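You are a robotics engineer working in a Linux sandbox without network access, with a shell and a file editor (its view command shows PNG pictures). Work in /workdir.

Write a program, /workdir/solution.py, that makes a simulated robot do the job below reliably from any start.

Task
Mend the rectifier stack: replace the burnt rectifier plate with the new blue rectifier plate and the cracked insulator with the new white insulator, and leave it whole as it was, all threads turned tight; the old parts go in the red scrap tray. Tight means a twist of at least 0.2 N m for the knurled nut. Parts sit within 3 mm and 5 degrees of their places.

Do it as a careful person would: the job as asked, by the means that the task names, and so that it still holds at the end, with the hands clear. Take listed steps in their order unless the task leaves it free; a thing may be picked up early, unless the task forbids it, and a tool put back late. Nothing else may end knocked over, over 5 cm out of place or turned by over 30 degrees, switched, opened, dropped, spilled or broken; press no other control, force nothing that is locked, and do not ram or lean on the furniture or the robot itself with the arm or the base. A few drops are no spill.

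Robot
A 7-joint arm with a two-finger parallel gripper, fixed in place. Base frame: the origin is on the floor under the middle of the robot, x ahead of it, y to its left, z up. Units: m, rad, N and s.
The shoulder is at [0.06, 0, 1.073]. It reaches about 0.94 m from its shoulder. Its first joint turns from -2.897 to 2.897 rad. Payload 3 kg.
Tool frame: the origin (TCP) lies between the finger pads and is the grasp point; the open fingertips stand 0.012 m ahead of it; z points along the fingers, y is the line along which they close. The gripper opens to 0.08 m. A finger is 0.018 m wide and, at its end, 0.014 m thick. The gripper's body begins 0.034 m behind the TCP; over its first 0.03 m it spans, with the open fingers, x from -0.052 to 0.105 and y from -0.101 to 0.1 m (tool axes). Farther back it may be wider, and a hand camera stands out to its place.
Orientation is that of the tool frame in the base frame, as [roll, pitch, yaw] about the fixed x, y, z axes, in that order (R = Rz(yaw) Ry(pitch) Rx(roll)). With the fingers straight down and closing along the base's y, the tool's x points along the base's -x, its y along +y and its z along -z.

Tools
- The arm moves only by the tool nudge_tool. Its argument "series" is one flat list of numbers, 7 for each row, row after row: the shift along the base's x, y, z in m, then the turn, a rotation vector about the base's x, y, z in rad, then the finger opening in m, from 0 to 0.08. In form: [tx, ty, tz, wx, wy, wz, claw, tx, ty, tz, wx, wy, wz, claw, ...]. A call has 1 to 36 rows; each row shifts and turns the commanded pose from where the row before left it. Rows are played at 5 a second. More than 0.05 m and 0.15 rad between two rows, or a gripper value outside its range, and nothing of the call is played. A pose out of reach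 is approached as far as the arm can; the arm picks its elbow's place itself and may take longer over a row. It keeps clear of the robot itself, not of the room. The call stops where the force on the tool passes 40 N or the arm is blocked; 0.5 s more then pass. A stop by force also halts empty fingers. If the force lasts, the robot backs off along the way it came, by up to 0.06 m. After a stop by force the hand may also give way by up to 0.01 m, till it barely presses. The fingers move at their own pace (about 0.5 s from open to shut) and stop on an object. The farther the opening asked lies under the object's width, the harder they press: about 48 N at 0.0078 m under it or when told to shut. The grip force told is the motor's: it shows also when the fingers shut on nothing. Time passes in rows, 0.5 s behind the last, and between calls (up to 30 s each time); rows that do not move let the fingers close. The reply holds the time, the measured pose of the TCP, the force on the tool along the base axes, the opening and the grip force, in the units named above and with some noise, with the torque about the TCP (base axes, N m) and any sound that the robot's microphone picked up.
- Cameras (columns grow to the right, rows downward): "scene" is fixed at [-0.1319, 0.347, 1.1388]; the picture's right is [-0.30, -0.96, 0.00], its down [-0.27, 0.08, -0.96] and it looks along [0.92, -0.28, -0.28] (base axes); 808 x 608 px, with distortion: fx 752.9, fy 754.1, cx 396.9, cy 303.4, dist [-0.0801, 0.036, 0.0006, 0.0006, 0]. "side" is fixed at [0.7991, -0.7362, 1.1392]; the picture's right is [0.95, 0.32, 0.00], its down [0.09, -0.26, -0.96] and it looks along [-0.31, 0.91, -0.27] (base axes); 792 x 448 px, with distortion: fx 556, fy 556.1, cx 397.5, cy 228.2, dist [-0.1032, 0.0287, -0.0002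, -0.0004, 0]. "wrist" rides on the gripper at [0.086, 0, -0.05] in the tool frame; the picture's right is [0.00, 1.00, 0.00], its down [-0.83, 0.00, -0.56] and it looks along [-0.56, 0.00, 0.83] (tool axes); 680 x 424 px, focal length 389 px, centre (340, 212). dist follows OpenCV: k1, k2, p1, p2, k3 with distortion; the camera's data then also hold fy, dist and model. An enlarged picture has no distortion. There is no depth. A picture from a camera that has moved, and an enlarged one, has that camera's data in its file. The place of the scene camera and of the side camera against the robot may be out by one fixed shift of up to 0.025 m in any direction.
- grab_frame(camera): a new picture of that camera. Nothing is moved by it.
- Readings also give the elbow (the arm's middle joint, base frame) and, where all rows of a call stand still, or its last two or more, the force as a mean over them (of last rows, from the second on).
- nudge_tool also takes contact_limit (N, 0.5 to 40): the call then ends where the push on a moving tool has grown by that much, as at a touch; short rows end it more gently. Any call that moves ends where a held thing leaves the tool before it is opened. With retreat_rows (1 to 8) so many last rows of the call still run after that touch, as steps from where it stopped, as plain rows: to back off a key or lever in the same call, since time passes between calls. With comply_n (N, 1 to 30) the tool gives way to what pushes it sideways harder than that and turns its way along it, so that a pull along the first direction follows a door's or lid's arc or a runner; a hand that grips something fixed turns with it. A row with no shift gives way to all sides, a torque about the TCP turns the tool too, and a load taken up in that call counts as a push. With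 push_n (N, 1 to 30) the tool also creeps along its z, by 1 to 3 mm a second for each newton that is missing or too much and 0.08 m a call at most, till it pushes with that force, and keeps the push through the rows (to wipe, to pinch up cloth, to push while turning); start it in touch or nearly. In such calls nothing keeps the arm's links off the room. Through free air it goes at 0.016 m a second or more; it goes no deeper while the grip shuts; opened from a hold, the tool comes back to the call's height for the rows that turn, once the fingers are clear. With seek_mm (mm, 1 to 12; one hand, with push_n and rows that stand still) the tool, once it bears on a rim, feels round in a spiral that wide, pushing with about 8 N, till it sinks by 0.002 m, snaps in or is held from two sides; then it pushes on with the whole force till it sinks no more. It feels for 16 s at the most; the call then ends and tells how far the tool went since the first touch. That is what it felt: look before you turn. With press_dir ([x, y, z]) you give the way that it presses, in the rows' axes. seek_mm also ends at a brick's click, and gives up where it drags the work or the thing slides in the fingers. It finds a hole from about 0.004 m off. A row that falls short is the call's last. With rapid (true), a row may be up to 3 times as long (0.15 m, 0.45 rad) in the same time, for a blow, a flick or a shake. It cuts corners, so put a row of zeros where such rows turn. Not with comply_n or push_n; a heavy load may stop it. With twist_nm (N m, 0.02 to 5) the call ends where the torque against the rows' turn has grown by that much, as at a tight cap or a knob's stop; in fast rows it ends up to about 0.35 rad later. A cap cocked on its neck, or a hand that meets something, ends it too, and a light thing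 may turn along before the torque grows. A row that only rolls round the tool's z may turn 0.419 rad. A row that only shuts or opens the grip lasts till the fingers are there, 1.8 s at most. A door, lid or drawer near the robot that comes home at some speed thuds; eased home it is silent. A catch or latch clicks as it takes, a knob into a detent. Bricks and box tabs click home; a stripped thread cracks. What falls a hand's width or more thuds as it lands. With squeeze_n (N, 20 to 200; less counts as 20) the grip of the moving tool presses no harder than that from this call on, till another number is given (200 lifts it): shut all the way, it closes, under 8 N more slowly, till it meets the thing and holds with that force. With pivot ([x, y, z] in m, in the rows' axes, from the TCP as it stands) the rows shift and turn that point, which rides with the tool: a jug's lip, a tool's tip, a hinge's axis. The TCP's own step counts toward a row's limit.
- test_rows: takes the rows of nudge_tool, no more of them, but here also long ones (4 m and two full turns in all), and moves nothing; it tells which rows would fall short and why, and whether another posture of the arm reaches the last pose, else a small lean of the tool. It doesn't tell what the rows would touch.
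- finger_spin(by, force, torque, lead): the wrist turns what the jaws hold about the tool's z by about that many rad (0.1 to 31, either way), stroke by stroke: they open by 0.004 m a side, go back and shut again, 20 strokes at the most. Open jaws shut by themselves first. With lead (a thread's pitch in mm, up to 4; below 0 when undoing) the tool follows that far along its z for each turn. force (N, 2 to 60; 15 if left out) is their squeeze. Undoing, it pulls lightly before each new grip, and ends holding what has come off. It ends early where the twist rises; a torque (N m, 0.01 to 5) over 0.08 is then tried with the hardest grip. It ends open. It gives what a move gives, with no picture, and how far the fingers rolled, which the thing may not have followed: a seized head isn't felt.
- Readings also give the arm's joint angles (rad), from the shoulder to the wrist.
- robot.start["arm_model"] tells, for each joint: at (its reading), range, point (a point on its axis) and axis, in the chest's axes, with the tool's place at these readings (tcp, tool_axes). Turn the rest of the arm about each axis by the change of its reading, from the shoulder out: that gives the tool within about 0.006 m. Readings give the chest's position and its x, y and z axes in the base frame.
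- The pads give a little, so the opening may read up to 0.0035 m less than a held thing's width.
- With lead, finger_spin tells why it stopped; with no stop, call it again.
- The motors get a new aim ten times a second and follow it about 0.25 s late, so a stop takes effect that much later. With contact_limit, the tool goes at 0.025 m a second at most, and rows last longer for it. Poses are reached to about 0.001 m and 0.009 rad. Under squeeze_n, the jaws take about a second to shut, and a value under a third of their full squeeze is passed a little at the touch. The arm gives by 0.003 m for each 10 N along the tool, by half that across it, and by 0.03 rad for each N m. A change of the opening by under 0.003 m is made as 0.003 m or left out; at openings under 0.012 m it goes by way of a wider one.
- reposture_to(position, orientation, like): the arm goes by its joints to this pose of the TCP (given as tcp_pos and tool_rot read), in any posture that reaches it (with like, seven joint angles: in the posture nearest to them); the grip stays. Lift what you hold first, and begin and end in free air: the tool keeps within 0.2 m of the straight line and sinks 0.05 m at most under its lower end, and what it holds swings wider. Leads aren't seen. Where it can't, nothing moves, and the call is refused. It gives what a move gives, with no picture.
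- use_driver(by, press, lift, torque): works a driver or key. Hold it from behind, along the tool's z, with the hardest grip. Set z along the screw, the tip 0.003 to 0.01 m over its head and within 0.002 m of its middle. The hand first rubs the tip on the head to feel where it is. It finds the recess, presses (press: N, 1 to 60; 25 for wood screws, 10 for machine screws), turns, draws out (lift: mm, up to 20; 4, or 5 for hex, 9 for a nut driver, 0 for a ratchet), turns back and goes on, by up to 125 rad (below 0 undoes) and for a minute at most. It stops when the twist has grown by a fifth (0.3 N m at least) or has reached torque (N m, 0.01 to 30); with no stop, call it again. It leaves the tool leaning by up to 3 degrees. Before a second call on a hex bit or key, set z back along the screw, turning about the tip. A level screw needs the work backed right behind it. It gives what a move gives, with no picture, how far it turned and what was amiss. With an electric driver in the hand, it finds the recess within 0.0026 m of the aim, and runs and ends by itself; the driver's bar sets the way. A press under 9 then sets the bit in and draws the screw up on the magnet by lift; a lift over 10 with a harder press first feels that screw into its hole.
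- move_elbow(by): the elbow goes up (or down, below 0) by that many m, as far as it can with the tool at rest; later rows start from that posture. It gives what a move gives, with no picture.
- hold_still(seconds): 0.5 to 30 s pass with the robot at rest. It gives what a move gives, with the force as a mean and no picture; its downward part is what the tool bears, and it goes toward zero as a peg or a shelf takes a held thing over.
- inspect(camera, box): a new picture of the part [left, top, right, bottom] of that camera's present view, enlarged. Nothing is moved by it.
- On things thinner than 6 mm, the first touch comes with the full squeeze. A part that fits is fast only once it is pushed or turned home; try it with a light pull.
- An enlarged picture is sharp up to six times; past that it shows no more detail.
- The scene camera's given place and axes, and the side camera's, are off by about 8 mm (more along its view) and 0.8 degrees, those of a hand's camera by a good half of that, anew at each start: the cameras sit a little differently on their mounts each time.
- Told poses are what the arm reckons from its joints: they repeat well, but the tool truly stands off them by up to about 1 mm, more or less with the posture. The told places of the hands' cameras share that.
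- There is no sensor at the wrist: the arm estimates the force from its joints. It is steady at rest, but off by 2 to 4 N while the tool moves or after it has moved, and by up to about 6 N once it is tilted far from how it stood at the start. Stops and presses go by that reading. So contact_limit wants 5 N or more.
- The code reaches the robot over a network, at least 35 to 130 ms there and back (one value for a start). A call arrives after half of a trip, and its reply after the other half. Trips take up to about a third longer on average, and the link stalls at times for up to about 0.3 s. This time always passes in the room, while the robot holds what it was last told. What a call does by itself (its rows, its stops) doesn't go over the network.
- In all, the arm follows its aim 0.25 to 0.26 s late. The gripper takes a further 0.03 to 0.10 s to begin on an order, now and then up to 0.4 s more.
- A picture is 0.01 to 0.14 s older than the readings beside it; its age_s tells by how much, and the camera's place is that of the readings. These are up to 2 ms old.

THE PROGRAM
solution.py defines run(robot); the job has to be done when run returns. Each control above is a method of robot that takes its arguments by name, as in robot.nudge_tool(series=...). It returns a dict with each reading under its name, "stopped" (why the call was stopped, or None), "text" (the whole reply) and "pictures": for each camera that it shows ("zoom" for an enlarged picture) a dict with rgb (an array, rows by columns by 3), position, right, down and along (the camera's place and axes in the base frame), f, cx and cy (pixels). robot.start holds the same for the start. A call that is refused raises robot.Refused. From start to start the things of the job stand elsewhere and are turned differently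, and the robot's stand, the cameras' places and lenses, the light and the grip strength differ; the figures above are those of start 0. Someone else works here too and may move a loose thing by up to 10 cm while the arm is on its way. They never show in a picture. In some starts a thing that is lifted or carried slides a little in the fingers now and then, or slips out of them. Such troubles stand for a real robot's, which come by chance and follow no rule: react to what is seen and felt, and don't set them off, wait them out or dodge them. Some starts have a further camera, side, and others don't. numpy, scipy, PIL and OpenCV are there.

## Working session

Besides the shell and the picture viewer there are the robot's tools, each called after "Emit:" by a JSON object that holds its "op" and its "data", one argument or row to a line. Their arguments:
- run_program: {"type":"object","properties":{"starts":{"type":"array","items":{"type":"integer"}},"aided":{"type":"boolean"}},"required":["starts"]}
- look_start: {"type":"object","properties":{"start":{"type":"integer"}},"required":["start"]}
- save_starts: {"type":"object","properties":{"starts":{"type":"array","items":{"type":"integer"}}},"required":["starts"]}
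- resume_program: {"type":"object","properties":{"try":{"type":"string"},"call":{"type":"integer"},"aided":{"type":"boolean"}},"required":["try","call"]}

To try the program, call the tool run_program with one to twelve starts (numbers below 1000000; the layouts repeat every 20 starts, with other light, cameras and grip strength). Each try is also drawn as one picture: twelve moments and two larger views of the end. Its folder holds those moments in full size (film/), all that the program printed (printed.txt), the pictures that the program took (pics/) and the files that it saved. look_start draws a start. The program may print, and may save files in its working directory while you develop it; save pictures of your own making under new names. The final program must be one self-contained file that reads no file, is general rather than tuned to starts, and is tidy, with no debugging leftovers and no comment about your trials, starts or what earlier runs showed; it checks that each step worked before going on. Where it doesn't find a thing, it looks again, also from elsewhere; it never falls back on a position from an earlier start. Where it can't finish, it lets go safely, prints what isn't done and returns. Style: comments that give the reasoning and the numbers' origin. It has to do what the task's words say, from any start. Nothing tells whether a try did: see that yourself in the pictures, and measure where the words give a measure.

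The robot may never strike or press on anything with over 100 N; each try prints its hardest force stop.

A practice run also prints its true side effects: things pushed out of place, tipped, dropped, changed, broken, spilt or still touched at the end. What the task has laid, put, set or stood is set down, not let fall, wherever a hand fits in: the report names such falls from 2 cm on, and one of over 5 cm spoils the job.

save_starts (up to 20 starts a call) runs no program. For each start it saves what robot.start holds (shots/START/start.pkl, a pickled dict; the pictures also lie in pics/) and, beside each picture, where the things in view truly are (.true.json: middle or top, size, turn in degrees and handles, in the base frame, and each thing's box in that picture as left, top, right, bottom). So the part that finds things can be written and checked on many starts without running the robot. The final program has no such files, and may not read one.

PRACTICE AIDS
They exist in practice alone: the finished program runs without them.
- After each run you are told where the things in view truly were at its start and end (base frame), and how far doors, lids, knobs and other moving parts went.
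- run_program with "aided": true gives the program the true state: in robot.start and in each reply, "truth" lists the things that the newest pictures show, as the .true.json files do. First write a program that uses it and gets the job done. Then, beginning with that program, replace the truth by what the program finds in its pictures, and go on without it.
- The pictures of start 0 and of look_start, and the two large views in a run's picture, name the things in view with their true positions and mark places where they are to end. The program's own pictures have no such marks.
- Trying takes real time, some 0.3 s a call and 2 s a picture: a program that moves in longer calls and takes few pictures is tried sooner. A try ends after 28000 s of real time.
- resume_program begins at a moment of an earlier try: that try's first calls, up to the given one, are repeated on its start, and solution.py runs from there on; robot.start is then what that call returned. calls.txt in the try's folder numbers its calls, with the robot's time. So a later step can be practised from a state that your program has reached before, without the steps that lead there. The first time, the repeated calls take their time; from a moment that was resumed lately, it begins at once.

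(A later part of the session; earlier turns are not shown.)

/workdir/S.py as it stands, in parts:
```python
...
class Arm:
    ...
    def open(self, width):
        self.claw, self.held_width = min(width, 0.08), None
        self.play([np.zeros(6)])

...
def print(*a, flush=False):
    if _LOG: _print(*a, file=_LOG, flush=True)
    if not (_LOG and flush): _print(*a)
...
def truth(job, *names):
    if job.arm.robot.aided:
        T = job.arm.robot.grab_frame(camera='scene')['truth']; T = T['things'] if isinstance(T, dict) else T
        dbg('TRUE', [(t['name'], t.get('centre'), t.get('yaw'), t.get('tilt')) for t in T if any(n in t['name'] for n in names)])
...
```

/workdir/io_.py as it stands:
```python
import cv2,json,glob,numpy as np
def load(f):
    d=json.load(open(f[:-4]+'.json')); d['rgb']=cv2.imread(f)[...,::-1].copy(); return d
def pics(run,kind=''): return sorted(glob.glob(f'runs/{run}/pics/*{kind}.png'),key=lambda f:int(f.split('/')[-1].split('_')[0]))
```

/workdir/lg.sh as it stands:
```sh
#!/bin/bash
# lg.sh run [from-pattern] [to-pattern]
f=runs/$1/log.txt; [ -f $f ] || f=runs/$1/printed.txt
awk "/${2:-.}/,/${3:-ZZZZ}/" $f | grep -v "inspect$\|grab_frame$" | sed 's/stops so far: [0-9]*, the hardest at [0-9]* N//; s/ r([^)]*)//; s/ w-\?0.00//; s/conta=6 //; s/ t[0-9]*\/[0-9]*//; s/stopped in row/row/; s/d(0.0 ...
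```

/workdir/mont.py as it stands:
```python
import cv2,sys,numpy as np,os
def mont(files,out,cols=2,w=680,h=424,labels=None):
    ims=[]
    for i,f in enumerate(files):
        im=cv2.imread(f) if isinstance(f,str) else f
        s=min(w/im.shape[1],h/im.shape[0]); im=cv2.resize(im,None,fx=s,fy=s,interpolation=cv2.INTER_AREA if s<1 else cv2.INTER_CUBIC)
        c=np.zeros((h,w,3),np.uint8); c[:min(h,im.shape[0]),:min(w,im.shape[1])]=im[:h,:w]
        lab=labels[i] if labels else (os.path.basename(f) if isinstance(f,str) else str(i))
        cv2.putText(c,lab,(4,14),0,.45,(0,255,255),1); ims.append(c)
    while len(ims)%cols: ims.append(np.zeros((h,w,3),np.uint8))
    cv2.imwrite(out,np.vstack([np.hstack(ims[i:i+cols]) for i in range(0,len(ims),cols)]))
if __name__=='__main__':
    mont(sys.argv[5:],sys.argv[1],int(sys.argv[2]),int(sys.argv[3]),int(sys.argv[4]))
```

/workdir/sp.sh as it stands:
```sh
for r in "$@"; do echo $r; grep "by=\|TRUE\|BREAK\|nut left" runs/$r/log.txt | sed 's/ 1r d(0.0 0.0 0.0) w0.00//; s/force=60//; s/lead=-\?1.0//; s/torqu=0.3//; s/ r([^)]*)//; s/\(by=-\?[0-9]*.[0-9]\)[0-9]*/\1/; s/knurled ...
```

```bash
cd /workdir && cat x5.py; cat runs/016_start131/printed.txt | head -30; grep -n "spin\|by=" runs/016_start131/log.txt | head; sed -n 30,70p runs/016_start131/log.txt | cut -c1-330
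```

```text
def _mend(self):
    b, arm = self.bench, self.arm
    if b.stud is None: b.survey()
    rng = np.random.default_rng(int(abs(self.camera.mount[0]) * 1e7))
    pick = self.pick
    todo = {b.nut: 2, b.cracked: 1, b.lug: 1, b.plate: 1, b.spacer: 1, b.burnt: 1, b.new_plate: 1, b.white: 1}
    def dropping(part, put):
        pick(part, put)
        if todo[part] and not part.fallen and abs(self.lean) < 0.7 and (part is not b.nut or todo[part] == 2 or put == self.stack):
            todo[part] -= 1
            spots = b.stud + np.array([rng.uniform(-.1, .06, 12), rng.uniform(-.15, -.09, 12), np.zeros(12)]).T @ facing(b.yaw)
            spot = spots[b.room(spots[:, None], part).argmax()]
            b.travel(at_height(spot, b.clear), b.yaw, self.lean + rng.uniform(-.25, .2))
            dbg('DROP', part.name); arm.open(0.07)
            raise Mishap('dropped')
    self.pick = dropping
    _mend0(self)
_mend0 = Job.mend
Job.mend = _mend
Job.give_up = lambda s: None
Trying the knurled nut again: the arm did not get where it was sent.
While setting the knurled nut down: the arm did not get where it was sent.
Trying the knurled nut again: the arm did not get where it was sent.
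Trying the knurled nut again: the arm did not get where it was sent.
Trying the knurled nut again: the arm did not get where it was sent.
Trying the knurled nut again: the arm did not get where it was sent.
Trying the knurled nut again: the arm did not get where it was sent.
Trying the knurled nut again: the arm did not get where it was sent.
Trying the knurled nut again: the arm did not get where it was sent.
Trying the knurled nut again: the arm did not get where it was sent.
Trying the knurled nut again: the arm did not get where it was sent.
Trying the knurled nut again: the arm did not get where it was sent.
Trying the knurled nut again: the arm did not get where it was sent.
Stopped: the knurled nut could not be put in its place.
58:>33 t95/176 1r d(0.0 0.0 0.0) w0.00 by=-12.6 -> (604.3 158.9 869.2) r(0.013 -0.002 0.799) F(0 -1 0.6) T-0.08 g38.0/0 fingers rolled: -12.566 | strokes: 5
59:>34 t156/323 1r d(0.0 0.0 0.0) w0.00 by=-12.6 -> (604.1 158.7 871.6) r(0.001 0.005 0.803) F(0 -1 -0.8) T-0.12 g38.0/0 fingers rolled: -12.566 | strokes: 5
60:>35 t216/476 1r d(0.0 0.0 0.0) w0.00 by=-12.6 -> (603.4 157.8 873.3) r(-0.009 0.002 0.807) F(0 -1 -0.9) T0.04 g38.0/0 fingers rolled: -12.566 | strokes: 5
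61:>36 t234/526 1r d(0.0 0.0 0.0) w0.00 by=-12.6 -> (603.6 158.0 878.2) r(-0.006 0.007 1.157) F(1 -1 -1.7) T-0.09 g24.0/47 fingers rolled: -3.491 | strokes: 2 | stopped: it has come off its thread and is still held
  # unit yaw 45.25 0.3988
  # lug yaw 45.25 0.5388
  # leaflet [[0.0198 -0.8662 0.4993] 0.0855]
  # wood [0.2877 -0.3947]
>18 t31/38 9r d(-159.1 -156.4 120.8) w1.01 -> (444.2 -1.7 1073.0) r(-0.001 0.007 -2.347) F(-0 -0 -0.7) T0.04 g80.0/0 
>19 grab_frame
  # tray [0.1739 0.1050]
  # tray at [0.6923 0.0408 0.7394] 45.00
>20 t32/39 1r d(1.0 0.4 0.0) w-0.00 -> (445.9 -1.5 1072.9) r(0.002 -0.007 -2.351) F(-1 -1 0.0) T0.06 g80.0/0 
>21 grab_frame
>22 inspect
  # confirm new blue plate [0.5072 0.0022 0.7484] [-0.2682 0.4096 0.0000] 0.8602 [-0.8466 0.4807]
>23 t33/40 1r d(-0.7 0.2 0.1) w-0.00 -> (444.6 -0.8 1073.1) r(-0.005 -0.002 -2.360) F(-0 -1 -0.3) T0.04 g80.0/0 
>24 grab_frame
>25 inspect
  # confirm white insulator [0.4186 0.2310 0.7474] [0.5540 0.7272 0.0000] 0.7836 [-0.1390 0.1868]
=== call 25 [('knurled nut', 'park')]
>26 t36/42 8r d(173.0 173.4 -164.4) w0.01 -> (617.6 173.2 909.2) r(0.002 0.001 -2.347) F(2 -1 0.4) T-0.05 g80.0/0 
>27 inspect
  # stack plate [0.02 -0.31 95.30] 0.5853
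  # stack tip [-0.13 -0.37 124.30] 0.4728
  # on stud knurled nut [-0.1132 0.1623 0.0000] 0.5595 [0.1459 -0.9075]
  # grip pose knurled nut 0.0000 [0.0000 0.0366 24.00]
>28 t37/44 1r d(-14.2 -15.0 -3.0) w-0.00 -> (603.5 157.6 906.0) r(0.002 0.005 -2.356) F(1 -2 0.5) T-0.06 g37.0/0 
>29 t40/44 12r d(2.7 3.2 -35.6) w0.00 conta=6 -> (606.1 160.8 869.9) r(0.002 0.004 -2.356) F(0 -1 -0.7) T0.16 g37.0/0 
>30 t41/45 3r d(-1.9 -1.8 -3.5) w0.00 conta=6 -> (604.3 159.4 866.2) r(0.002 0.004 -2.356) F(2 -0 -0.4) T0.27 g37.0/0 
>31 t42/45 1r d(-0.6 -0.8 0.0) w0.00 -> (603.2 159.0 866.7) r(0.004 0.004 -2.356) F(0 -0 0.0) T0.20 g37.0/0 
>32 t43/46 1r d(0.1 -0.6 0.0) w0.00 -> (603.7 158.3 866.6) r(0.002 0.004 -2.356) F(-0 -1 0.1) T0.21 g37.0/0 
>33 t95/176 1r d(0.0 0.0 0.0) w0.00 by=-12.6 -> (604.3 158.9 869.2) r(0.013 -0.002 0.799) F(0 -1 0.6) T-0.08 g38.0/0 fingers rolled: -12.566 | strokes: 5
>34 t156/323 1r d(0.0 0.0 0.0) w0.00 by=-12.6 -> (604.1 158.7 871.6) r(0.001 0.005 0.803) F(0 -1 -0.8) T-0.12 g38.0/0 fingers rolled: -12.566 | strokes: 5
>35 t216/476 1r d(0.0 0.0 0.0) w0.00 by=-12.6 -> (603.4 157.8 873.3) r(-0.009 0.002 0.807) F(0 -1 -0.9) T0.04 g38.0/0 fingers rolled: -12.566 | strokes: 5
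>36 t234/526 1r d(0.0 0.0 0.0) w0.00 by=-12.6 -> (603.6 158.0 878.2) r(-0.006 0.007 1.157) F(1 -1 -1.7) T-0.09 g24.0/47 fingers rolled: -3.491 | strokes: 2 | stopped: it has come off its thread and is still held
>37 t235/527 1r d(0.0 0.0 0.0) w0.00 squee=40 -> (603.8 158.0 879.1) r(-0.006 0.007 1.157) F(0 -1 -0.8) T-0.15 g24.0/47 
>38 t236/528 4r d(0.0 0.0 17.1) w0.00 conta=6 -> (603.7 158.3 896.3) r(-0.006 0.007 1.157) F(-0 -2 -1.5) T-0.12 g24.0/46 
>39 t239/530 24r d(-157.3 -50.0 -0.1) w2.77 -> (577.9 150.3 896.5) r(-0.009 0.000 1.594) F(1 -1 -0.1) T-0.03 g24.0/46 out of reach, approached as far as the arm can: row 5 (row 5: joint 7 at its end (1 is at the shoulder); short by 0.006 m and 0.105 rad)
Trying the knurled nut again: the arm did not get where it was sent.
  # park knurled nut [-0.0288 -0.1130 0.0000] 584 0.0000 0.0000 0.0000
>40 t240/531 20r d(-74.4 -52.2 -0.3) w2.34 -> (578.0 150.1 896.2) r(-0.009 0.000 1.602) F(1 -2 -1.0) T-0.09 g24.0/47 out of reach, approached as far as the arm can: row 1 (row 1: joint 7 at its end (1 is at the shoulder); short by 0.004 m and 0.105 rad)
While setting the knurled nut down: the arm did not get where it was sent.
>41 t242/533 1r d(0.0 0.0 0.0) w0.00 -> (578.0 150.1 896.2) r(-0.009 0.000 1.602) F(1 -2 -0.5) T-0.09 g30.0/0 
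>42 t242/533 1r d(0.0 0.0 0.0) w0.00 -> (578.0 150.1 896.2) r(-0.009 0.000 1.602) F(1 -1 -0.5) T-0.09 g30.0/0 
```

```bash
cd /workdir && python - <<'E'
import pickle
s=pickle.load(open('shots/11/start.pkl','rb'))
print(s['arm_model']['range'], s['joint angles'], s['tool_rot'], s['tcp_pos'])
print([k for k in s]); print(s.get("joints allow a turn about the tool's z of"))
E
cat runs/016_start132/printed.txt; W=200 ./lg.sh 016_start132 DROP | head -90
```

```text
[[-2.86234, 2.86234], [-1.72788, 1.72788], [-2.86234, 2.86234], [0.10472, 3.03687], [-2.86234, 2.86234], [-0.57596, 3.12414], [-3.64774, 2.07694]] [0.483, -0.382, 0.005, 2.435, 0.002, 1.089, 0.485] [3.141, 0.0, -3.14] [0.4353, 0.1993, 1.0853]
['stopped', 'text', 't', 'tcp_pos', 'tool_rot', 'force', 'torque', 'grip_width', 'finger_force', 'joint angles', 'elbow', 'chest position', 'chest axes', 'pictures', 'arm_model']
None
Trying the knurled nut again: dropped.
Trying the knurled nut again: it is no longer where it was.
Trying the knurled nut again: it is no longer where it was.
Trying the knurled nut again: it is no longer where it was.
Stopped: the knurled nut was not found.
  # DROP knurled nut
>39 1r -> (566.5 126.6 898.4) F(-0 -0 0.1) T-0.24 g70.3/0 heard: thud, thud
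Trying the knurled nut again: dropped.
>40 1r -> (566.5 126.5 898.4) F(-0 -0 0.1) T-0.24 g75.3/0 heard: thud, thud
>41 1r -> (566.5 126.6 898.4) F(-0 -0 0.1) T-0.24 g75.3/0 
>42 5r d(121.9 117.7 11.8) -> (687.9 244.5 910.0) F(2 -0 0.5) T-0.20 g75.3/0 
  # stack plate [0.97 0.63 95.30] 0.7661
  # stack tip [0.78 0.56 124.30] 0.2929
  # on stud knurled nut [-0.3507 0.4102 0.2500] 0.1656 [-0.0236 0.0390]
>44 8r d(-169.5 -173.4 163.0) -> (518.0 70.6 1072.4) F(1 1 -0.6) T-0.17 g75.3/0 
>46 3r d(-50.4 89.4 0.6) w0.30 -> (467.9 160.6 1073.9) F(2 1 -1.8) T-0.27 g75.3/0 
>48 5r d(140.3 -138.9 -0.9) w-0.60 -> (608.7 20.6 1073.1) F(0 -0 -0.6) T-0.08 g75.3/0 
>50 7r d(-266.7 13.6 -0.1) w0.30 -> (341.6 34.2 1072.5) F(4 1 -0.5) T-0.12 g75.3/0 
>52 7r d(178.7 -175.3 0.5) w-0.01 -> (520.7 -141.1 1073.8) F(0 1 1.7) T-0.18 g75.3/0 
>54 13r d(-19.7 496.9 -0.8) w-1.20 -> (500.8 356.4 1072.1) F(1 -1 0.6) T-0.16 g75.3/0 
>56 21r d(302.6 -297.8 0.9) w2.41 -> (803.3 58.2 1073.0) F(3 -0 0.9) T-0.10 g75.3/0 
>58 11r d(-284.9 12.9 0.0) w-1.21 -> (518.0 70.3 1071.8) F(2 0 -1.8) T-0.32 g75.3/0 
  # confirm knurled nut [0.7230 -0.1299 0.7559] [-4.38 -14.60 0.00] 0.2453 [0.1641 -0.0758]
  # fallen [0.7315 -0.1351 0.7563] [0.7126 -0.2910 0.6383] 0.3422 [0.9423 -0.0704]
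  # confirm knurled nut [1.0289 -0.0480 0.7559] [-28.44 -21.75 0.00] 0.2482 [-0.0374 -0.0611]
  # fallen [1.0616 -0.0203 0.7459] [-0.3855 -0.2033 -0.9000] 0.3168 [-0.0302 -0.1063]
  # confirm knurled nut [0.9818 -0.0022 0.7559] [-31.54 -19.87 0.00] 0.2877 [-0.0428 -0.0611]
  # fallen [1.0170 0.0282 0.7532] [0.0702 0.9975 0.0000] 0.3071 [-0.0462 -0.0545]
>63 3r d(-50.4 89.7 1.2) w0.31 -> (467.4 160.7 1073.6) F(3 -0 1.3) T-0.10 g75.3/0 
>65 6r d(140.8 -139.0 -0.6) w-0.61 -> (609.2 21.1 1073.5) F(-0 1 1.1) T-0.05 g75.3/0 
  # confirm knurled nut [0.9793 -0.0008 0.7559] [-29.03 -18.48 0.00] 0.3070 [-0.0396 -0.0570]
  # fallen [1.0097 0.0240 0.7483] [-0.4432 -0.4602 -0.7692] 0.3099 [-0.0426 -0.0650]
  # confirm knurled nut [0.7282 -0.1228 0.7559] [2.84 -5.50 0.00] 0.2520 [0.1685 -0.0930]
  # fallen [0.7319 -0.1207 0.7559] [0.0000 0.0000 1.0000] 0.3295 [0.1464 -0.2476]
  # confirm knurled nut [0.9412 0.0382 0.7559] [-23.13 -23.56 0.00] 0.2543 [-0.0478 -0.0396]
  # fallen [0.9665 0.0736 0.7532] [-0.1013 0.9949 -0.0018] 0.2941 [-0.0516 -0.0327]
>70 7r d(-267.2 13.1 -0.5) w0.31 -> (342.1 35.0 1072.0) F(1 2 -1.5) T-0.24 g75.3/0 
  # confirm knurled nut [0.7257 -0.1245 0.7559] [9.31 -0.21 0.00] 0.3377 [0.2252 -0.2995]
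  # fallen [0.7261 -0.1300 0.7563] [0.7652 -0.0368 0.6428] 0.3566 [0.2622 -0.5967]
  # confirm knurled nut [0.9489 0.0359 0.7559] [-25.42 -24.80 0.00] 0.2505 [-0.0489 -0.0343]
  # fallen [0.9850 0.0714 0.7457] [-0.3821 -0.1639 -0.9095] 0.3886 [-0.0533 -0.0284]
>74 7r d(178.2 -176.1 1.0) -> (520.3 -142.1 1072.5) F(1 2 0.1) T-0.14 g75.3/0 
  # confirm knurled nut [0.7937 -0.1802 0.7559] [6.38 -10.87 0.00] 0.3071 [0.1839 -1.0270]
  # fallen [0.7938 -0.1814 0.7561] [0.0289 -0.0003 0.9996] 0.3300 [0.1855 -1.0164]
  # confirm knurled nut [0.7234 -0.1422 0.7559] [7.05 -8.91 0.00] 0.2542 [0.1796 -0.0747]
  # fallen [0.7297 -0.1283 0.7563] [0.7620 0.0850 0.6420] 0.3487 [0.7021 -0.2155]
>78 13r d(-19.3 497.9 0.5) w-1.20 -> (500.6 356.7 1072.8) F(2 0 0.2) T-0.27 g75.3/0 
  # confirm knurled nut [0.7358 -0.1196 0.7559] [10.46 -10.31 0.00] 0.4234 [0.2544 -0.5717]
  # fallen [0.7362 -0.1201 0.7559] [-0.0023 -0.0019 1.0000] 0.4200 [0.2466 -0.5457]
>81 14r d(235.2 -476.3 -175.1) -> (735.8 -119.2 897.7) F(1 1 -0.2) T-0.13 g75.3/0 
  # confirm knurled nut [0.7321 -0.1201 0.7559] [-0.78 -1.68 0.00] 0.2439 [0.1758 -0.3485]
  # fallen [0.7440 -0.1034 0.7532] [0.2732 0.9620 0.0001] 0.2555 [0.0852 -0.1432]
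  # grip pose knurled nut 0.0000 [0.0000 0.0366 24.00]
>83 11r d(0.0 -0.4 -0.0) w1.20 -> (735.8 -119.0 898.6) F(2 -1 -1.1) T-0.30 g36.1/0 
>84 20r d(0.0 -0.4 -97.2) -> (735.9 -120.4 799.6) F(2 -1 0.4) T-0.19 g36.1/0 
  # last look knurled nut [0.7320 -0.1218 0.7559] [-3.84 -2.15 0.00] 0.2025
Trying the knurled nut again: it is no longer where it was.
>86 1r -> (735.9 -120.3 799.7) F(2 -1 0.7) T-0.21 g41.2/0 
>87 5r d(0.0 0.0 98.0) -> (735.5 -120.5 897.6) F(2 1 -0.4) T-0.14 g41.2/0 
>88 1r d(0.3 0.9 0.1) w0.01 -> (736.1 -119.2 897.8) F(2 1 0.6) T-0.16 g41.2/0 
  # confirm knurled nut [0.7339 -0.1213 0.7559] [0.2049 0.5691 0.0000] 0.2083 [0.2448 -0.0986]
  # fallen [0.7310 -0.1303 0.7532] [0.8489 -0.5286 0.0004] 0.3228 [0.6597 -0.3164]
>90 9r d(-217.7 190.3 175.2) w-0.01 -> (518.2 70.8 1073.3) F(2 1 2.4) T-0.27 g41.2/0 
>92 3r d(-50.6 89.2 -0.3) w0.29 -> (467.3 159.8 1072.6) F(0 1 0.8) T-0.15 g41.2/0 
>94 5r d(140.9 -138.1 0.4) w-0.60 -> (609.4 20.9 1073.9) F(2 0 -0.2) T-0.18 g41.2/0 
>96 7r d(-267.4 13.3 -0.9) w0.30 -> (342.1 35.1 1073.5) F(2 1 -2.0) T-0.19 g41.2/0 
>98 7r d(178.2 -176.2 -0.5) -> (520.0 -141.2 1072.3) F(0 1 -2.7) T-0.09 g41.2/0 
>100 13r d(-19.0 497.0 0.7) w-1.20 -> (500.8 355.0 1073.5) F(0 -0 0.3) T-0.13 g41.2/0 
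>102 21r d(302.6 -296.4 -0.5) w2.40 -> (802.7 60.0 1074.0) F(-0 0 -1.0) T-0.07 g41.2/0 
>104 11r d(-284.3 11.1 -1.0) w-1.20 -> (518.6 71.0 1071.8) F(1 -0 -0.2) T-0.28 g41.2/0 
  # confirm knurled nut [0.7260 -0.1217 0.7559] [1.65 -5.37 0.00] 0.2685 [0.1597 -0.1297]
  # fallen [0.7315 -0.1347 0.7563] [0.7148 -0.2877 0.6374] 0.3478 [0.8847 -0.1398]
  # confirm knurled nut [1.0594 -0.0215 0.7559] [3.06 4.82 0.00] 0.1337 [-0.0310 -0.0999]
  # fallen [1.0679 -0.0284 0.7532] [-0.9524 0.3049 0.0000] 0.4309 [-0.0403 -0.0849]
  # confirm knurled nut [0.9821 -0.0020 0.7559] [-30.28 -19.71 0.00] 0.2755 [-0.0383 -0.0719]
  # fallen [1.0165 0.0284 0.7532] [0.0694 0.9976 -0.0004] 0.3016 [-0.0487 -0.0556]
>109 3r d(-51.0 89.0 1.2) w0.30 -> (467.5 159.4 1073.4) F(-0 -1 0.1) T-0.09 g41.2/0 
>111 5r d(140.7 -137.7 -0.4) w-0.60 -> (608.5 21.7 1072.6) F(2 2 1.4) T-0.15 g41.2/0 
  # confirm knurled nut [1.0285 -0.0480 0.7559] [-27.81 -21.75 0.00] 0.2269 [-0.0434 -0.0418]
  # fallen [1.0641 -0.0293 0.7487] [-0.4134 -0.5290 -0.7411] 0.2867 [-0.0294 -0.1045]
  # confirm knurled nut [0.7288 -0.1225 0.7559] [1.49 -5.24 0.00] 0.2642 [0.1641 -0.0843]
  # fallen [0.7323 -0.1209 0.7559] [0.0003 -0.0016 1.0000] 0.3417 [0.1503 -0.2500]
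  # confirm knurled nut [0.9802 -0.0004 0.7559] [-31.10 -19.16 0.00] 0.2869 [-0.0367 -0.0675]
  # fallen [1.0127 0.0294 0.7532] [0.0045 1.0000 -0.0004] 0.2880 [-0.0429 -0.0587]
>116 7r d(-266.5 12.5 0.4) w0.30 -> (341.3 35.1 1073.6) F(2 0 0.5) T-0.12 g41.2/0 
  # confirm knurled nut [0.7189 -0.1247 0.7559] [0.52 -2.37 0.00] 0.1903 [0.1421 -0.2537]
  # fallen [0.7262 -0.1255 0.7563] [-0.7772 0.1690 0.6062] 0.3981 [0.2996 -0.4518]
  # confirm knurled nut [0.9874 -0.0017 0.7559] [-29.94 -17.46 0.00] 0.2664 [-0.0404 -0.0635]
  # fallen [1.0274 0.0288 0.7532] [0.0231 0.9997 0.0000] 0.3301 [-0.0672 -0.0014]
>120 7r d(179.0 -176.2 -0.6) -> (521.0 -141.1 1073.8) F(1 1 -0.5) T-0.14 g41.2/0 
  # confirm knurled nut [0.7933 -0.1810 0.7559] [6.00 -11.72 0.00] 0.3197 [0.1820 -0.9987]
  # fallen [0.7934 -0.1812 0.7562] [0.0423 0.0127 0.9990] 0.3401 [0.1822 -0.9980]
  # confirm knurled nut [0.7234 -0.1418 0.7559] [6.06 -10.50 0.00] 0.2440 [0.1781 -0.0946]
  # fallen [0.7313 -0.1368 0.7563] [0.7536 0.1457 0.6410] 0.3463 [0.8618 -0.2640]
  # confirm knurled nut [1.0277 -0.0434 0.7559] [-27.67 -25.11 0.00] 0.2798 [-0.0475 -0.0501]
```

```bash
cd /workdir && cat t18.py; cat rp.py; python - <<'E'
import json
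for r in ('132','134'):
    last=None
    for l in open(f'runs/016_start{r}/truth.jsonl'):
        n,T=json.loads(l); T=T['things'] if isinstance(T,dict) else T
        for t in T:
            if 'nut' in t['name']:
                c=(t.get('centre'),t.get('tilt'))
                if c!=last: print(r,n,c)
                last=c
E
```

```text
from rp import *
import sys
ims=[];lab=[]
for a in sys.argv[2:]:
    r,cs=a.split(':'); S_=shots(r)
    for c in map(int,cs.split(',')):
        s=S_[c] if c<0 else [s for s in S_ if s.call>=c][0]
        ims.append(s.file); lab.append(r+' %d'%s.call)
n=int(sys.argv[1]); mont(ims,'v/a.png',n,1200//n,750//n,lab)
from S import *
from io_ import *
from mont import mont
import re,os
np.set_printoptions(precision=2,suppress=True,linewidth=160)
def logtext(run):
    f=f'runs/{run}/log.txt'; return open(f if os.path.exists(f) else f'runs/{run}/printed.txt').read()
def nums(s): return np.array(re.findall(r'-?\d+\.?\d*',s),float)
class Shot:
    @property
    def view(s): return View(load(s.file),s.mount)
def shots(run):
    t=logtext(run); m=re.findall(r'mount \[([^\]]*)\]',t); m=nums(m[-1])*1e-3 if m else np.zeros(6)
    n=re.findall(r'# nut \[([^\]]*)\]',t); stud=nums(n[-1])-NUT_TOP*UP if n else None
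    w=re.findall(r'# wood \[([^\]]*)\]',t)
    F=iter([f for f in pics(run) if '/000_' not in f]); out=[]; pos=rot=None; cur=None; step=''
    for l in t.split('\n'):
        if l[:3]=='===': step=l
        if l[:1]=='>':
            cur=None
            if l.endswith(('inspect','grab_frame')):
                cur=Shot(); cur.file=next(F,None); cur.mount=m; cur.pos=pos; cur.rot=rot; cur.notes=''; cur.call=int(l[1:].split()[0]); cur.stud=stud; cur.step=step; cur.wood=nums(w[0]) if w else None; cur.run=run
                if cur.file: out.append(cur)
            else:
                g=re.search(r'-> \(([^)]*)\) r\(([^)]*)\)',l); pos=nums(g[1])*1e-3; rot=Rotation.from_euler('xyz',nums(g[2])+[np.pi,0,0])
        elif cur: cur.notes+=l+'\n'
    return out
def draw(v,shape,top,tilt=UP,im=None):
    im=v.rgb[...,::-1].copy() if im is None else im
    for u in v.project(top+outline(v,shape,top,tilt)[0]): cv2.circle(im,tuple(np.round(u).astype(int)),1,(0,255,0),-1)
    return im
import json
def truths(run):
    out={}
    for l in open(f'runs/{run}/truth.jsonl'):
        n,T=json.loads(l); out[n]=T['things'] if isinstance(T,dict) else T
    return out
132 1 ([0.675, 0.23, 0.859], 0)
132 43 ([-1.118, -0.313, 0.012], 90)
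132 45 ([-1.119, -0.313, 0.012], 90)
134 1 ([0.711, 0.124, 0.859], 0)
134 43 ([0.921, -0.132, 0.008], 1)
134 45 ([0.921, -0.133, 0.007], 0)
```

```bash
cd /workdir && for r in 130 135 137; do cat runs/016_start$r/printed.txt; done; W=200 ./lg.sh 016_start130 "DROP burnt" | grep -v "^>" | tail -12; echo; W=200 ./lg.sh 016_start135 "DROP burnt" | grep -v "^>" | tail; echo;  W=200 ./lg.sh 016_start137 "DROP red" | head -70; python t18.py 3 016_start130:-1,-2 016_start135:-1,-2 016_start137:-1,-2
```

```text
Trying the knurled nut again: dropped.
Trying the cracked insulator again: dropped.
Trying the red terminal lug again: dropped.
Trying the upper blue plate again: dropped.
Trying the copper spacer again: dropped.
Trying the burnt plate again: dropped.
Stopped: the hand cannot get at the burnt plate.
Trying the knurled nut again: dropped.
Trying the cracked insulator again: dropped.
Trying the red terminal lug again: dropped.
Trying the red terminal lug again: the fingers did not close on it properly.
Trying the red terminal lug again: the fingers did not close on it properly.
Trying the red terminal lug again: it is no longer where it was.
Trying the red terminal lug again: something is in the hand's way.
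Trying the red terminal lug again: something is in the hand's way.
Trying the red terminal lug again: something is in the hand's way.
Trying the upper blue plate again: dropped.
Trying the copper spacer again: dropped.
Trying the burnt plate again: dropped.
Stopped: the hand cannot get at the burnt plate.
Trying the knurled nut again: dropped.
Trying the cracked insulator again: dropped.
Trying the red terminal lug again: dropped.
Trying the red terminal lug again: the fingers did not close on it properly.
Trying the red terminal lug again: the fingers did not close on it properly.
Stopped: the hand cannot get at the red terminal lug.
  # tray [0.1771 0.1061]
  # tray at [0.8014 0.0785 0.7403] 45.00
  # stack plate [0.42 -0.02 61.30] 0.6985
  # stack tip [0.48 -0.30 124.30] 0.2442
  # on stud burnt plate [0.34 -0.09 19.25] 0.2054 [-0.1133 0.1959]
  # confirm burnt plate [0.7662 -0.1616 0.7493] [-8.65 9.64 0.00] 0.2734 [0.0372 -0.0617]
  # confirm burnt plate [0.6634 0.1918 0.7673] [-1.40 -2.30 0.00] 0.3434 [-0.0389 0.1806]
  # confirm burnt plate [0.6446 0.2335 0.8028] [5.10 24.41 0.00] 0.1800 [-0.1409 0.2038]
  # confirm burnt plate [0.6637 0.1909 0.7673] [0.1115 -0.8691 0.0000] 0.3666 [-0.0440 0.1902]
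  # confirm burnt plate [0.6622 0.1907 0.7673] [-0.68 1.61 0.00] 0.4180 [-0.0398 0.1852]
  # fallen [0.6620 0.1898 0.7693] [-0.1841 0.0837 0.9793] 0.4924 [-0.0470 0.1860]
Stopped: the hand cannot get at the burnt plate.

  # tray at [0.8127 0.0014 0.7401] 47.49
  # stack plate [0.01 -0.25 61.30] 0.7049
  # stack tip [-0.04 -0.38 124.30] 0.2097
  # on stud burnt plate [0.15 -0.24 6.75] 0.1929 [-0.1682 0.2555]
  # confirm burnt plate [0.7138 0.0427 0.7491] [-8.94 -2.43 0.00] 0.2282 [-0.0084 0.1513]
  # confirm burnt plate [0.7765 -0.2322 0.7491] [1.84 10.18 0.00] 0.2798 [0.0279 -0.0665]
  # confirm burnt plate [1.0757 -0.1582 0.7491] [13.46 -14.42 0.00] 0.3741 [-0.0378 -0.0700]
  # confirm burnt plate [1.0801 -0.1588 0.7491] [10.73 0.13 0.00] 0.3136 [-0.0346 -0.0642]
  # fallen [1.0738 -0.1669 0.7609] [0.5380 0.4922 0.6843] 0.4181 [-0.0335 -0.0662]
Stopped: the hand cannot get at the burnt plate.

  # DROP red terminal lug
>125 1r -> (599.9 104.8 895.9) F(-1 -1 0.1) T-0.15 g70.1/0 heard: thud
Trying the red terminal lug again: dropped.
>126 1r -> (600.0 104.8 895.9) F(-1 -1 0.3) T-0.14 g75.1/0 
>127 1r d(0.0 0.0 0.3) -> (599.9 104.8 895.9) F(-1 -1 0.2) T-0.15 g75.1/0 
>128 3r d(89.4 70.3 12.8) -> (689.6 175.5 909.4) F(-1 0 0.4) T-0.09 g75.1/0 
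  # stack plate [-0.25 -0.69 95.30] 0.8412
  # stack tip [0.10 -0.90 124.30] 0.2434
  # on stud red terminal lug [-2.05 -1.66 -2.00] 0.5516 [-0.8233 0.4683]
  # lug yaw -141.00 0.1413
  # grip pose red terminal lug 2.84 [0.0000 0.0340 23.80]
>130 24r d(-16.7 -16.9 -3.2) w2.84 -> (673.2 158.2 907.4) F(0 0 -0.6) T-0.01 g34.5/0 
>131 20r d(2.6 3.1 -57.2) -> (674.2 162.1 848.8) F(-1 -0 0.2) T-0.05 g34.5/0 
>132 3r d(-0.9 -2.5 -2.6) -> (674.1 160.4 847.8) F(-2 2 2.1) T0.00 g34.5/0 
>133 2r d(-0.9 -1.3 -1.6) -> (674.2 159.7 847.8) F(0 -2 -0.1) T-0.03 g34.5/0 row 2: TOUCH
>134 2r d(-0.9 -0.8 -1.6) -> (674.1 159.8 847.7) F(0 -1 2.6) T-0.05 g34.5/0 
>135 2r d(-0.9 -0.8 -1.5) -> (673.9 159.8 847.6) F(2 -1 6.1) T-0.02 g34.5/0 
>136 1r d(0.0 0.0 2.0) -> (673.9 159.8 847.7) F(1 -2 2.6) T-0.03 g34.5/0 
>137 1r d(-0.7 -0.8 0.0) -> (673.1 158.9 847.7) F(1 -0 3.7) T-0.01 g34.5/0 
>138 1r squee=40 -> (672.2 157.9 847.7) F(0 -0 5.3) T0.04 g9.2/1 
Trying the red terminal lug again: the fingers did not close on it properly.
>139 1r -> (672.0 157.9 847.7) F(0 1 -2.3) T-0.06 g26.9/0 
>140 10r d(0.0 0.0 48.5) -> (672.1 158.3 893.8) F(-3 -2 1.9) T-0.25 g26.9/0 row 10: TOUCH
>141 2r d(0.0 0.0 2.4) -> (671.9 158.1 896.3) F(-0 -1 -2.4) T-0.22 g26.9/0 
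>142 24r d(17.2 16.3 12.4) w-2.84 -> (688.4 174.4 908.2) F(-2 -1 -2.2) T-0.16 g26.9/0 
  # stack plate [-0.04 0.28 95.30] 0.8414
  # stack tip [0.42 -0.05 124.30] 0.2404
  # on stud red terminal lug [-2.18 -1.93 -2.00] 0.5467 [-0.8289 0.4683]
  # lug yaw -45.75 0.0562
  # grip pose red terminal lug -1.58 [0.0000 0.0340 24.00]
>144 14r d(-15.7 -15.8 -2.0) w-1.58 -> (672.9 159.6 907.1) F(-3 2 0.2) T-0.10 g34.0/0 
>145 1r d(-0.1 -0.7 0.0) -> (673.4 158.7 907.2) F(-1 0 1.8) T-0.11 g34.0/0 
>146 20r d(2.3 2.7 -57.0) -> (675.0 160.3 848.7) F(-1 -2 -0.3) T-0.10 g34.0/0 
>147 2r d(0.2 -0.6 -2.5) -> (674.8 159.9 847.5) F(0 -2 2.4) T-0.01 g34.0/0 row 2: TOUCH
>148 1r d(0.5 -0.5 -1.3) -> (675.8 160.1 847.3) F(-1 -2 3.3) T0.04 g34.2/0 
>149 1r d(0.3 -0.5 -1.1) -> (676.0 159.9 847.3) F(-3 0 4.7) T0.03 g34.2/0 
>150 2r d(-2.3 -0.9 -1.1) -> (675.6 159.8 847.2) F(1 2 6.5) T0.04 g34.2/1 
>151 1r d(0.0 0.0 1.9) -> (675.0 159.5 847.4) F(0 1 3.6) T0.04 g34.0/0 
>152 1r d(-1.6 -0.6 0.0) -> (673.2 158.9 847.4) F(-1 0 2.7) T-0.04 g33.9/0 
>153 1r squee=40 -> (673.0 158.3 847.5) F(1 -1 3.2) T-0.05 g10.4/3 
Trying the red terminal lug again: the fingers did not close on it properly.
>154 1r -> (673.0 158.4 847.6) F(-2 -0 0.3) T0.01 g26.9/0 
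>155 10r d(0.0 0.0 48.6) -> (671.6 157.9 894.9) F(-0 0 0.9) T-0.16 g26.9/0 
>156 1r d(0.0 0.0 1.3) -> (671.8 158.0 895.9) F(-0 -0 1.7) T-0.13 g26.9/0 
>157 14r d(17.2 16.7 12.8) w1.58 -> (688.5 174.1 907.9) F(-2 -1 1.9) T-0.08 g26.9/0 
  # stack plate [0.02 -0.48 95.30] 0.8497
  # stack tip [-0.01 -0.81 124.30] 0.2447
  # on stud red terminal lug [0.1069 -0.1137 -0.0000] 0.1476 [-0.8061 0.4659]
>159 8r d(-172.6 -173.1 165.2) -> (515.8 2.0 1073.1) F(-1 -0 -0.3) T0.10 g26.9/0 
  # confirm red terminal lug [0.5957 0.0971 0.7474] [0.6510 0.9166 0.0000] 0.6688 [0.1903 -1.1243]
  # lug yaw 7.00 0.5804
>162 6r d(79.9 95.1 -176.9) -> (596.0 97.3 897.1) F(-3 -2 0.5) T-0.07 g26.9/0 
  # confirm red terminal lug [0.5958 0.0972 0.7474] [1.42 1.25 0.00] 0.6428 [0.1495 -0.9145]
  # lug yaw 6.50 0.6067
Stopped: the hand cannot get at the red terminal lug.
```

View /workdir/v/a.png

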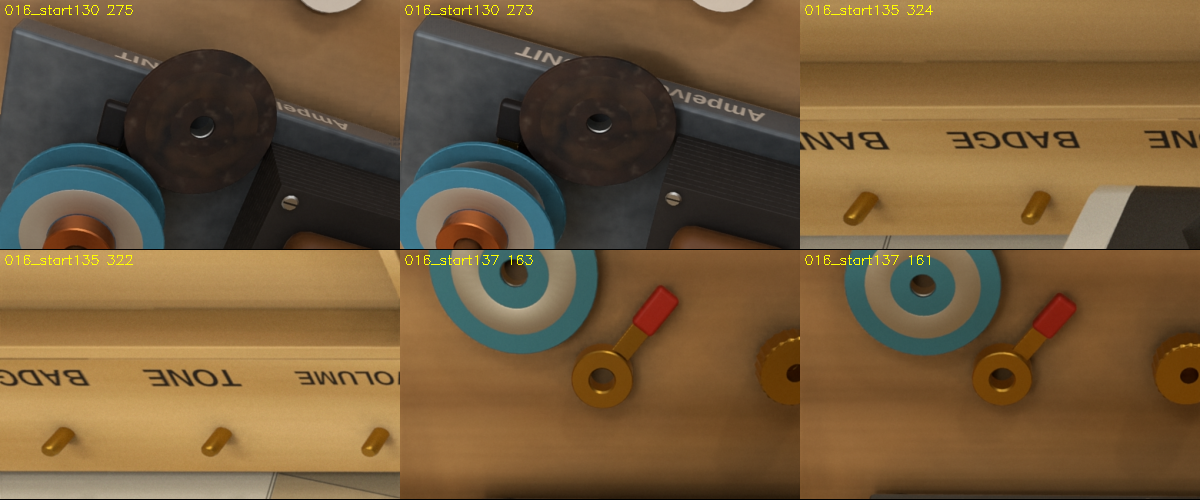

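```bash
cd /workdir && cat ed.py && grep -h "on stud" runs/01[456]_*/log.txt | sed 's/  # on stud //' | python -c "
import sys,re,collections
import numpy as np
D=collections.defaultdict(list)
for l in sys.stdin:
    name=l.split('[')[0].strip(); v=list(map(float,re.findall(r'-?\d+\.?\d*',l)))
    D[name].append(v)
np.set_printoptions(precision=2,suppress=True,linewidth=150)
for k,v in D.items():
    v=np.array(v); ok=v[:,3]>0.36
    print(k,len(v)); print('  seen min',v[ok].min(0),'max',v[ok].max(0),'med',np.median(v[ok],0)); 
    if (~ok).any(): print('  unseen max match',v[~ok][:,3].max())
"
grep -h "# confirm" runs/01[456]_*/log.txt | sed 's/  # confirm //' | python -c "
import sys,re,collections
import numpy as np
D=collections.defaultdict(list)
for l in sys.stdin:
    name=l.split('[')[0].strip(); v=list(map(float,re.findall(r'-?\d+\.?\d*',l)))
    D[name].append(v[6:])
np.set_printoptions(precision=2,suppress=True,linewidth=150)
for k,v in D.items():
    v=np.array(v); ok=v[:,0]>0.48
    print(k,len(v), ok.sum(),' min',v[ok].min(0),'max',v[ok].max(0),'med',np.median(v[ok],0)); print('    mid',v[(v[:,0]>0.36)&~ok].tolist())
"
```

```text
def sub(f,*pairs):
    p='/workdir/src/'+f; s=open(p).read()
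    for a,b in zip(pairs[::2],pairs[1::2]):
        if '…' in a:
            a0,a1=a.split('…'); assert s.count(a0)==1,(s.count(a0),a0); i=s.index(a0); j=s.index(a1,i+len(a0)); s=s[:i]+b+s[j:]
        else:
            assert s.count(a)==1,(s.count(a),a); s=s.replace(a,b)
    open(p,'w').write(s)
knurled nut 49
  seen min [-0.37 -0.11 -0.75  0.56  0.12 -1.02] max [ 0.1   0.32  1.    0.68  0.17 -0.85] med [-0.01  0.03  0.    0.63  0.15 -0.94]
  unseen max match 0.1656
cracked insulator 13
  seen min [-0.09 -0.05 -0.25  0.49 -0.07 -0.06] max [ 0.12  0.15  0.25  0.57 -0.03  0.05] med [-0.   -0.02  0.    0.54 -0.04  0.04]
  unseen max match 0.3216
red terminal lug 26
  seen min [-2.18 -2.16 -2.    0.4  -0.83 -0.95] max [ 0.61  0.24 10.5   0.55  0.17  0.47] med [-0.03 -0.01  0.    0.51  0.14 -0.88]
  unseen max match 0.2131
upper blue plate 18
  seen min [-0.41 -0.19 -0.5   0.71 -0.89  0.38] max [ 0.56  0.27  0.75  0.78 -0.82  0.48] med [-0.02  0.02  0.    0.74 -0.84  0.47]
  unseen max match 0.3575
copper spacer 18
  seen min [-0.42 -0.46 -0.75  0.56  0.43 -0.63] max [ 0.47  0.43  1.    0.62  0.46 -0.48] med [-0.13  0.09  0.5   0.6   0.44 -0.55]
  unseen max match 0.2162
burnt plate 11
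  seen min [-0.36 -0.03 -0.25  0.54 -0.06  0.09] max [ 0.04  0.38  0.75  0.61 -0.01  0.18] med [-0.08  0.1   0.25  0.58 -0.02  0.18]
  unseen max match 0.2054
new blue plate 10
  seen min [-0.26 -0.36 -0.25  0.43 -0.87  0.38] max [ 0.43  0.14 17.    0.7  -0.81  0.48] med [-0.02  0.01  0.5   0.69 -0.83  0.47]
  unseen max match 0.3242
white insulator 10
  seen min [-0.17 -0.29 -0.5   0.5  -0.21  0.04] max [ 0.27  0.24  0.75  0.79 -0.03  0.25] med [-0.    0.01  0.12  0.75 -0.18  0.22]
new blue plate 62 55  min [ 0.5  -0.87  0.33] max [ 0.89 -0.71  0.49] med [ 0.85 -0.83  0.47]
    mid [[0.3805, -0.7895, 0.4593]]
white insulator 69 67  min [ 0.61 -0.21  0.05] max [ 0.88 -0.03  0.25] med [ 0.83 -0.17  0.21]
    mid []
knurled nut 275 87  min [ 0.48 -0.04 -1.24] max [ 0.79  0.21 -0.52] med [ 0.66  0.16 -0.94]
    mid [[0.4246, 0.2009, -1.1541], [0.3791, 0.201, -1.1109], [0.4511, 0.1731, -1.0086], [0.3687, 0.1976, -0.6541], [0.423, 0.1709, -1.0107], [0.4718, 0.1416, -0.8646], [0.4731, 0.1497, -0.8603], [0.4342, 0.1684, -0.9648], [0.4618, 0.2016, -1.043], [0.44, 0.1859, -0.9772], [0.4377, 0.1375, -1.0017], [0.3824, 0.1436, -1.0076], [0.3859, 0.1021, -0.6573], [0.4116, 0.2426, -1.06], [0.4234, 0.2544, -0.5717], [0.3905, 0.2584, -0.6262], [0.379, 0.2795, -0.5031], [0.362, 0.2319, -0.3255], [0.3768, 0.2675, -0.6129], [0.3777, 0.285, -0.4933], [0.3896, 0.2571, -0.5825], [0.3637, 0.2192, -0.2952], [0.4073, 0.2539, -0.6121], [0.3817, 0.2645, -0.645], [0.3761, 0.293, -0.5256], [0.3906, 0.261, -0.5446], [0.3657, 0.2622, -0.3971], [0.4239, 0.1457, -0.917]]
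cracked insulator 22 22  min [ 0.58 -0.09 -0.06] max [ 0.75 -0.01  0.06] med [ 0.72 -0.03  0.04]
    mid []
red terminal lug 38 35  min [ 0.64  0.11 -1.12] max [ 0.71  0.19 -0.84] med [ 0.66  0.16 -0.94]
    mid [[0.3736, 0.0261, -0.6485], [0.3725, 0.0348, -0.6826]]
upper blue plate 27 27  min [ 0.79 -0.89  0.37] max [ 0.88 -0.8   0.48] med [ 0.85 -0.83  0.46]
    mid []
copper spacer 27 27  min [ 0.68  0.42 -0.76] max [ 0.75  0.5  -0.52] med [ 0.72  0.46 -0.58]
    mid []
burnt plate 22 13  min [ 0.61 -0.05  0.08] max [0.72 0.02 0.2 ] med [ 0.67 -0.02  0.17]
    mid [[0.3666, -0.044, 0.1902], [0.418, -0.0398, 0.1852], [0.3741, -0.0378, -0.07]]
```

```bash
cd /workdir && grep -n "on stud new blue plate\|on stud red" runs/01[456]_*/log.txt | awk '{print}' | grep -E " (17|10)\.[0-9]+\]"; f=$(grep -l "on stud new blue plate.* 17" runs/01[456]_*/log.txt); grep -B32 -A22 "on stud new blue plate.* 17" $f | grep -v "inspect$\|grab_frame$" | sed 's/ r([^)]*)//; s/ w-\?0.00//; s/conta=6 //; s/ t[0-9]*\/[0-9]*//' | cut -c1-170
```

```text
runs/014_start106/log.txt:378:  # on stud red terminal lug [0.26 -0.33 10.50] 0.4016 [0.0277 -0.5909]
runs/015_start126/log.txt:458:  # on stud new blue plate [0.00 0.02 17.00] 0.4335 [-0.8085 0.4677]
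>309 7r d(0.0 0.0 137.2) -> (591.0 263.4 895.1) F(0 -1 -0.4) T-0.10 g29.8/0 
>310 8r d(-4.9 -6.1 0.9) w-0.01 -> (585.6 256.5 896.0) F(-1 -4 1.2) T0.03 g29.8/0 
  # confirm knurled nut [0.5899 0.2611 0.7542] [3.86 3.79 7.50] 0.6603 [0.1760 -0.9999]
=== drop new blue plate 311
>312 5r d(135.6 -102.0 -0.0) -> (721.7 154.6 896.6) F(-2 -3 -0.8) T0.09 g29.8/0 
  # confirm new blue plate [0.7200 0.1523 0.7482] [-1.17 -2.26 4.50] 0.0336 [0.0381 -0.0695]
  # fallen [0.7300 0.1425 0.7662] [0.7405 0.6720 0.0000] 0.0959 [0.0209 -0.0594]
>314 6r d(-64.7 -86.4 176.3) -> (655.9 68.4 1071.9) F(0 -2 -1.4) T0.07 g29.8/0 
  # confirm new blue plate [0.6527 0.1463 0.7482] [-0.9616 -0.6269 -0.0000] 0.8645 [-0.8077 0.4644]
>317 5r d(-3.2 77.9 -175.9) -> (653.8 146.4 896.6) F(-1 -3 2.2) T0.03 g29.8/0 
  # confirm new blue plate [0.6522 0.1459 0.7482] [-0.50 -0.39 4.50] 0.8743 [-0.8140 0.4666]
  # grip pose new blue plate 0.0000 [0.0000 12.00]
>319 1r d(-1.6 -0.5 -0.6) -> (652.0 145.6 896.2) F(1 -2 1.5) T0.05 g65.9/0 
>320 3r d(0.2 0.3 -98.5) -> (652.5 146.4 797.5) F(-0 -1 2.1) T-0.02 g65.9/0 
  # last look new blue plate [0.6522 0.1458 0.7482] [0.0137 -0.1344 0.0000] 0.8453
>322 1r d(-0.3 -0.6 -24.8) -> (652.5 145.4 773.3) F(0 -1 1.5) T-0.03 g65.9/0 
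>323 5r d(-0.2 0.3 -16.6) -> (651.8 145.8 757.2) F(-2 -2 2.2) T0.13 g65.9/0 
>324 4r d(0.3 -0.0 -4.5) -> (652.0 145.9 752.5) F(-2 -2 0.3) T0.12 g65.9/0 
>325 1r d(0.0 0.0 0.0) squee=40 -> (652.0 145.9 752.5) F(-1 -2 0.0) T0.14 g52.8/36 
>326 4r d(0.0 0.0 143.5) -> (652.1 146.1 895.9) F(-4 -2 -1.6) T-0.02 g52.8/36 
>327 3r d(30.8 15.7 0.1) -> (682.7 161.5 895.7) F(1 -3 1.7) T0.08 g52.8/36 
>328 1r d(0.0 0.0 0.0) -> (683.6 161.9 895.9) F(-1 -4 1.8) T0.06 g69.8/0 
>329 4r d(137.9 76.8 12.6) -> (820.8 238.8 909.2) F(-2 -0 0.9) T-0.07 g69.8/0 
  # stack plate [0.19 -0.33 95.30] 0.7530
  # stack tip [0.18 -0.80 124.30] 0.2775
  # on stud new blue plate [0.00 0.02 17.00] 0.4335 [-0.8085 0.4677]
  # grip pose new blue plate 0.0000 [0.0000 12.00]
>331 1r d(-4.6 -11.8 -3.2) -> (816.5 226.6 904.8) F(-1 -2 2.3) T-0.04 g65.9/0 
>332 16r d(-0.2 0.3 -61.8) -> (816.4 227.1 842.5) F(2 -2 1.9) T0.15 g65.9/0 
>333 3r d(-0.1 -0.1 -3.5) -> (816.4 226.9 839.2) F(0 0 2.5) T0.15 g65.9/0 
>334 1r d(0.0 0.0 0.0) squee=40 -> (816.4 227.0 839.3) F(0 -0 2.5) T0.17 g52.8/37 
>335 12r d(0.0 0.0 56.7) -> (816.6 226.7 895.3) F(-1 -2 1.9) T-0.10 g52.8/36 
  # park new blue plate [-0.0071 -0.1061 0.0000] 300 0.0000 0.0000 0.0000
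>336 3r d(-80.4 -69.7 0.7) -> (736.2 157.0 896.2) F(-1 -2 2.8) T-0.02 g52.8/36 
  # park new blue plate [0.0849 -0.1556 0.0000] 301 -0.7854 0.0000 0.0000
>338 7r d(30.0 -100.0 -0.2) w-0.79 -> (765.8 56.9 895.4) F(0 -1 1.4) T0.14 g52.8/36 
>340 1r d(0.6 -0.0 0.6) w-0.01 -> (766.8 57.6 896.7) F(-2 -1 1.0) T0.03 g52.8/36 
>341 3r d(-0.4 -0.7 -108.7) -> (767.0 56.8 788.0) F(0 -4 2.3) T-0.11 g52.8/37 
>342 10r d(-0.4 0.0 -29.0) -> (766.7 56.4 758.9) F(-2 -2 0.2) T0.02 g52.8/37 
>343 10r d(0.0 0.0 -9.9) -> (767.0 56.5 752.6) F(-2 -2 4.0) T-0.01 g52.8/37 stopped in row 10: TOUCH
>344 4r d(0.0 0.0 -3.6) -> (766.9 56.5 752.6) F(-2 -2 8.6) T-0.01 g52.8/36 
>345 1r d(0.0 0.0 1.9) -> (767.1 56.5 752.6) F(-3 -2 6.8) T-0.02 g52.8/37 
>346 1r d(0.0 0.0 0.0) -> (767.0 56.5 752.7) F(-2 -2 2.9) T0.00 g58.9/0 
>347 8r d(0.0 0.0 143.3) -> (766.1 56.7 893.3) F(-1 -2 0.3) T-0.12 g58.9/0 
>348 7r d(0.1 0.3 2.7) w0.79 -> (766.7 56.9 896.6) F(-1 -2 -0.3) T-0.05 g58.9/0 
```

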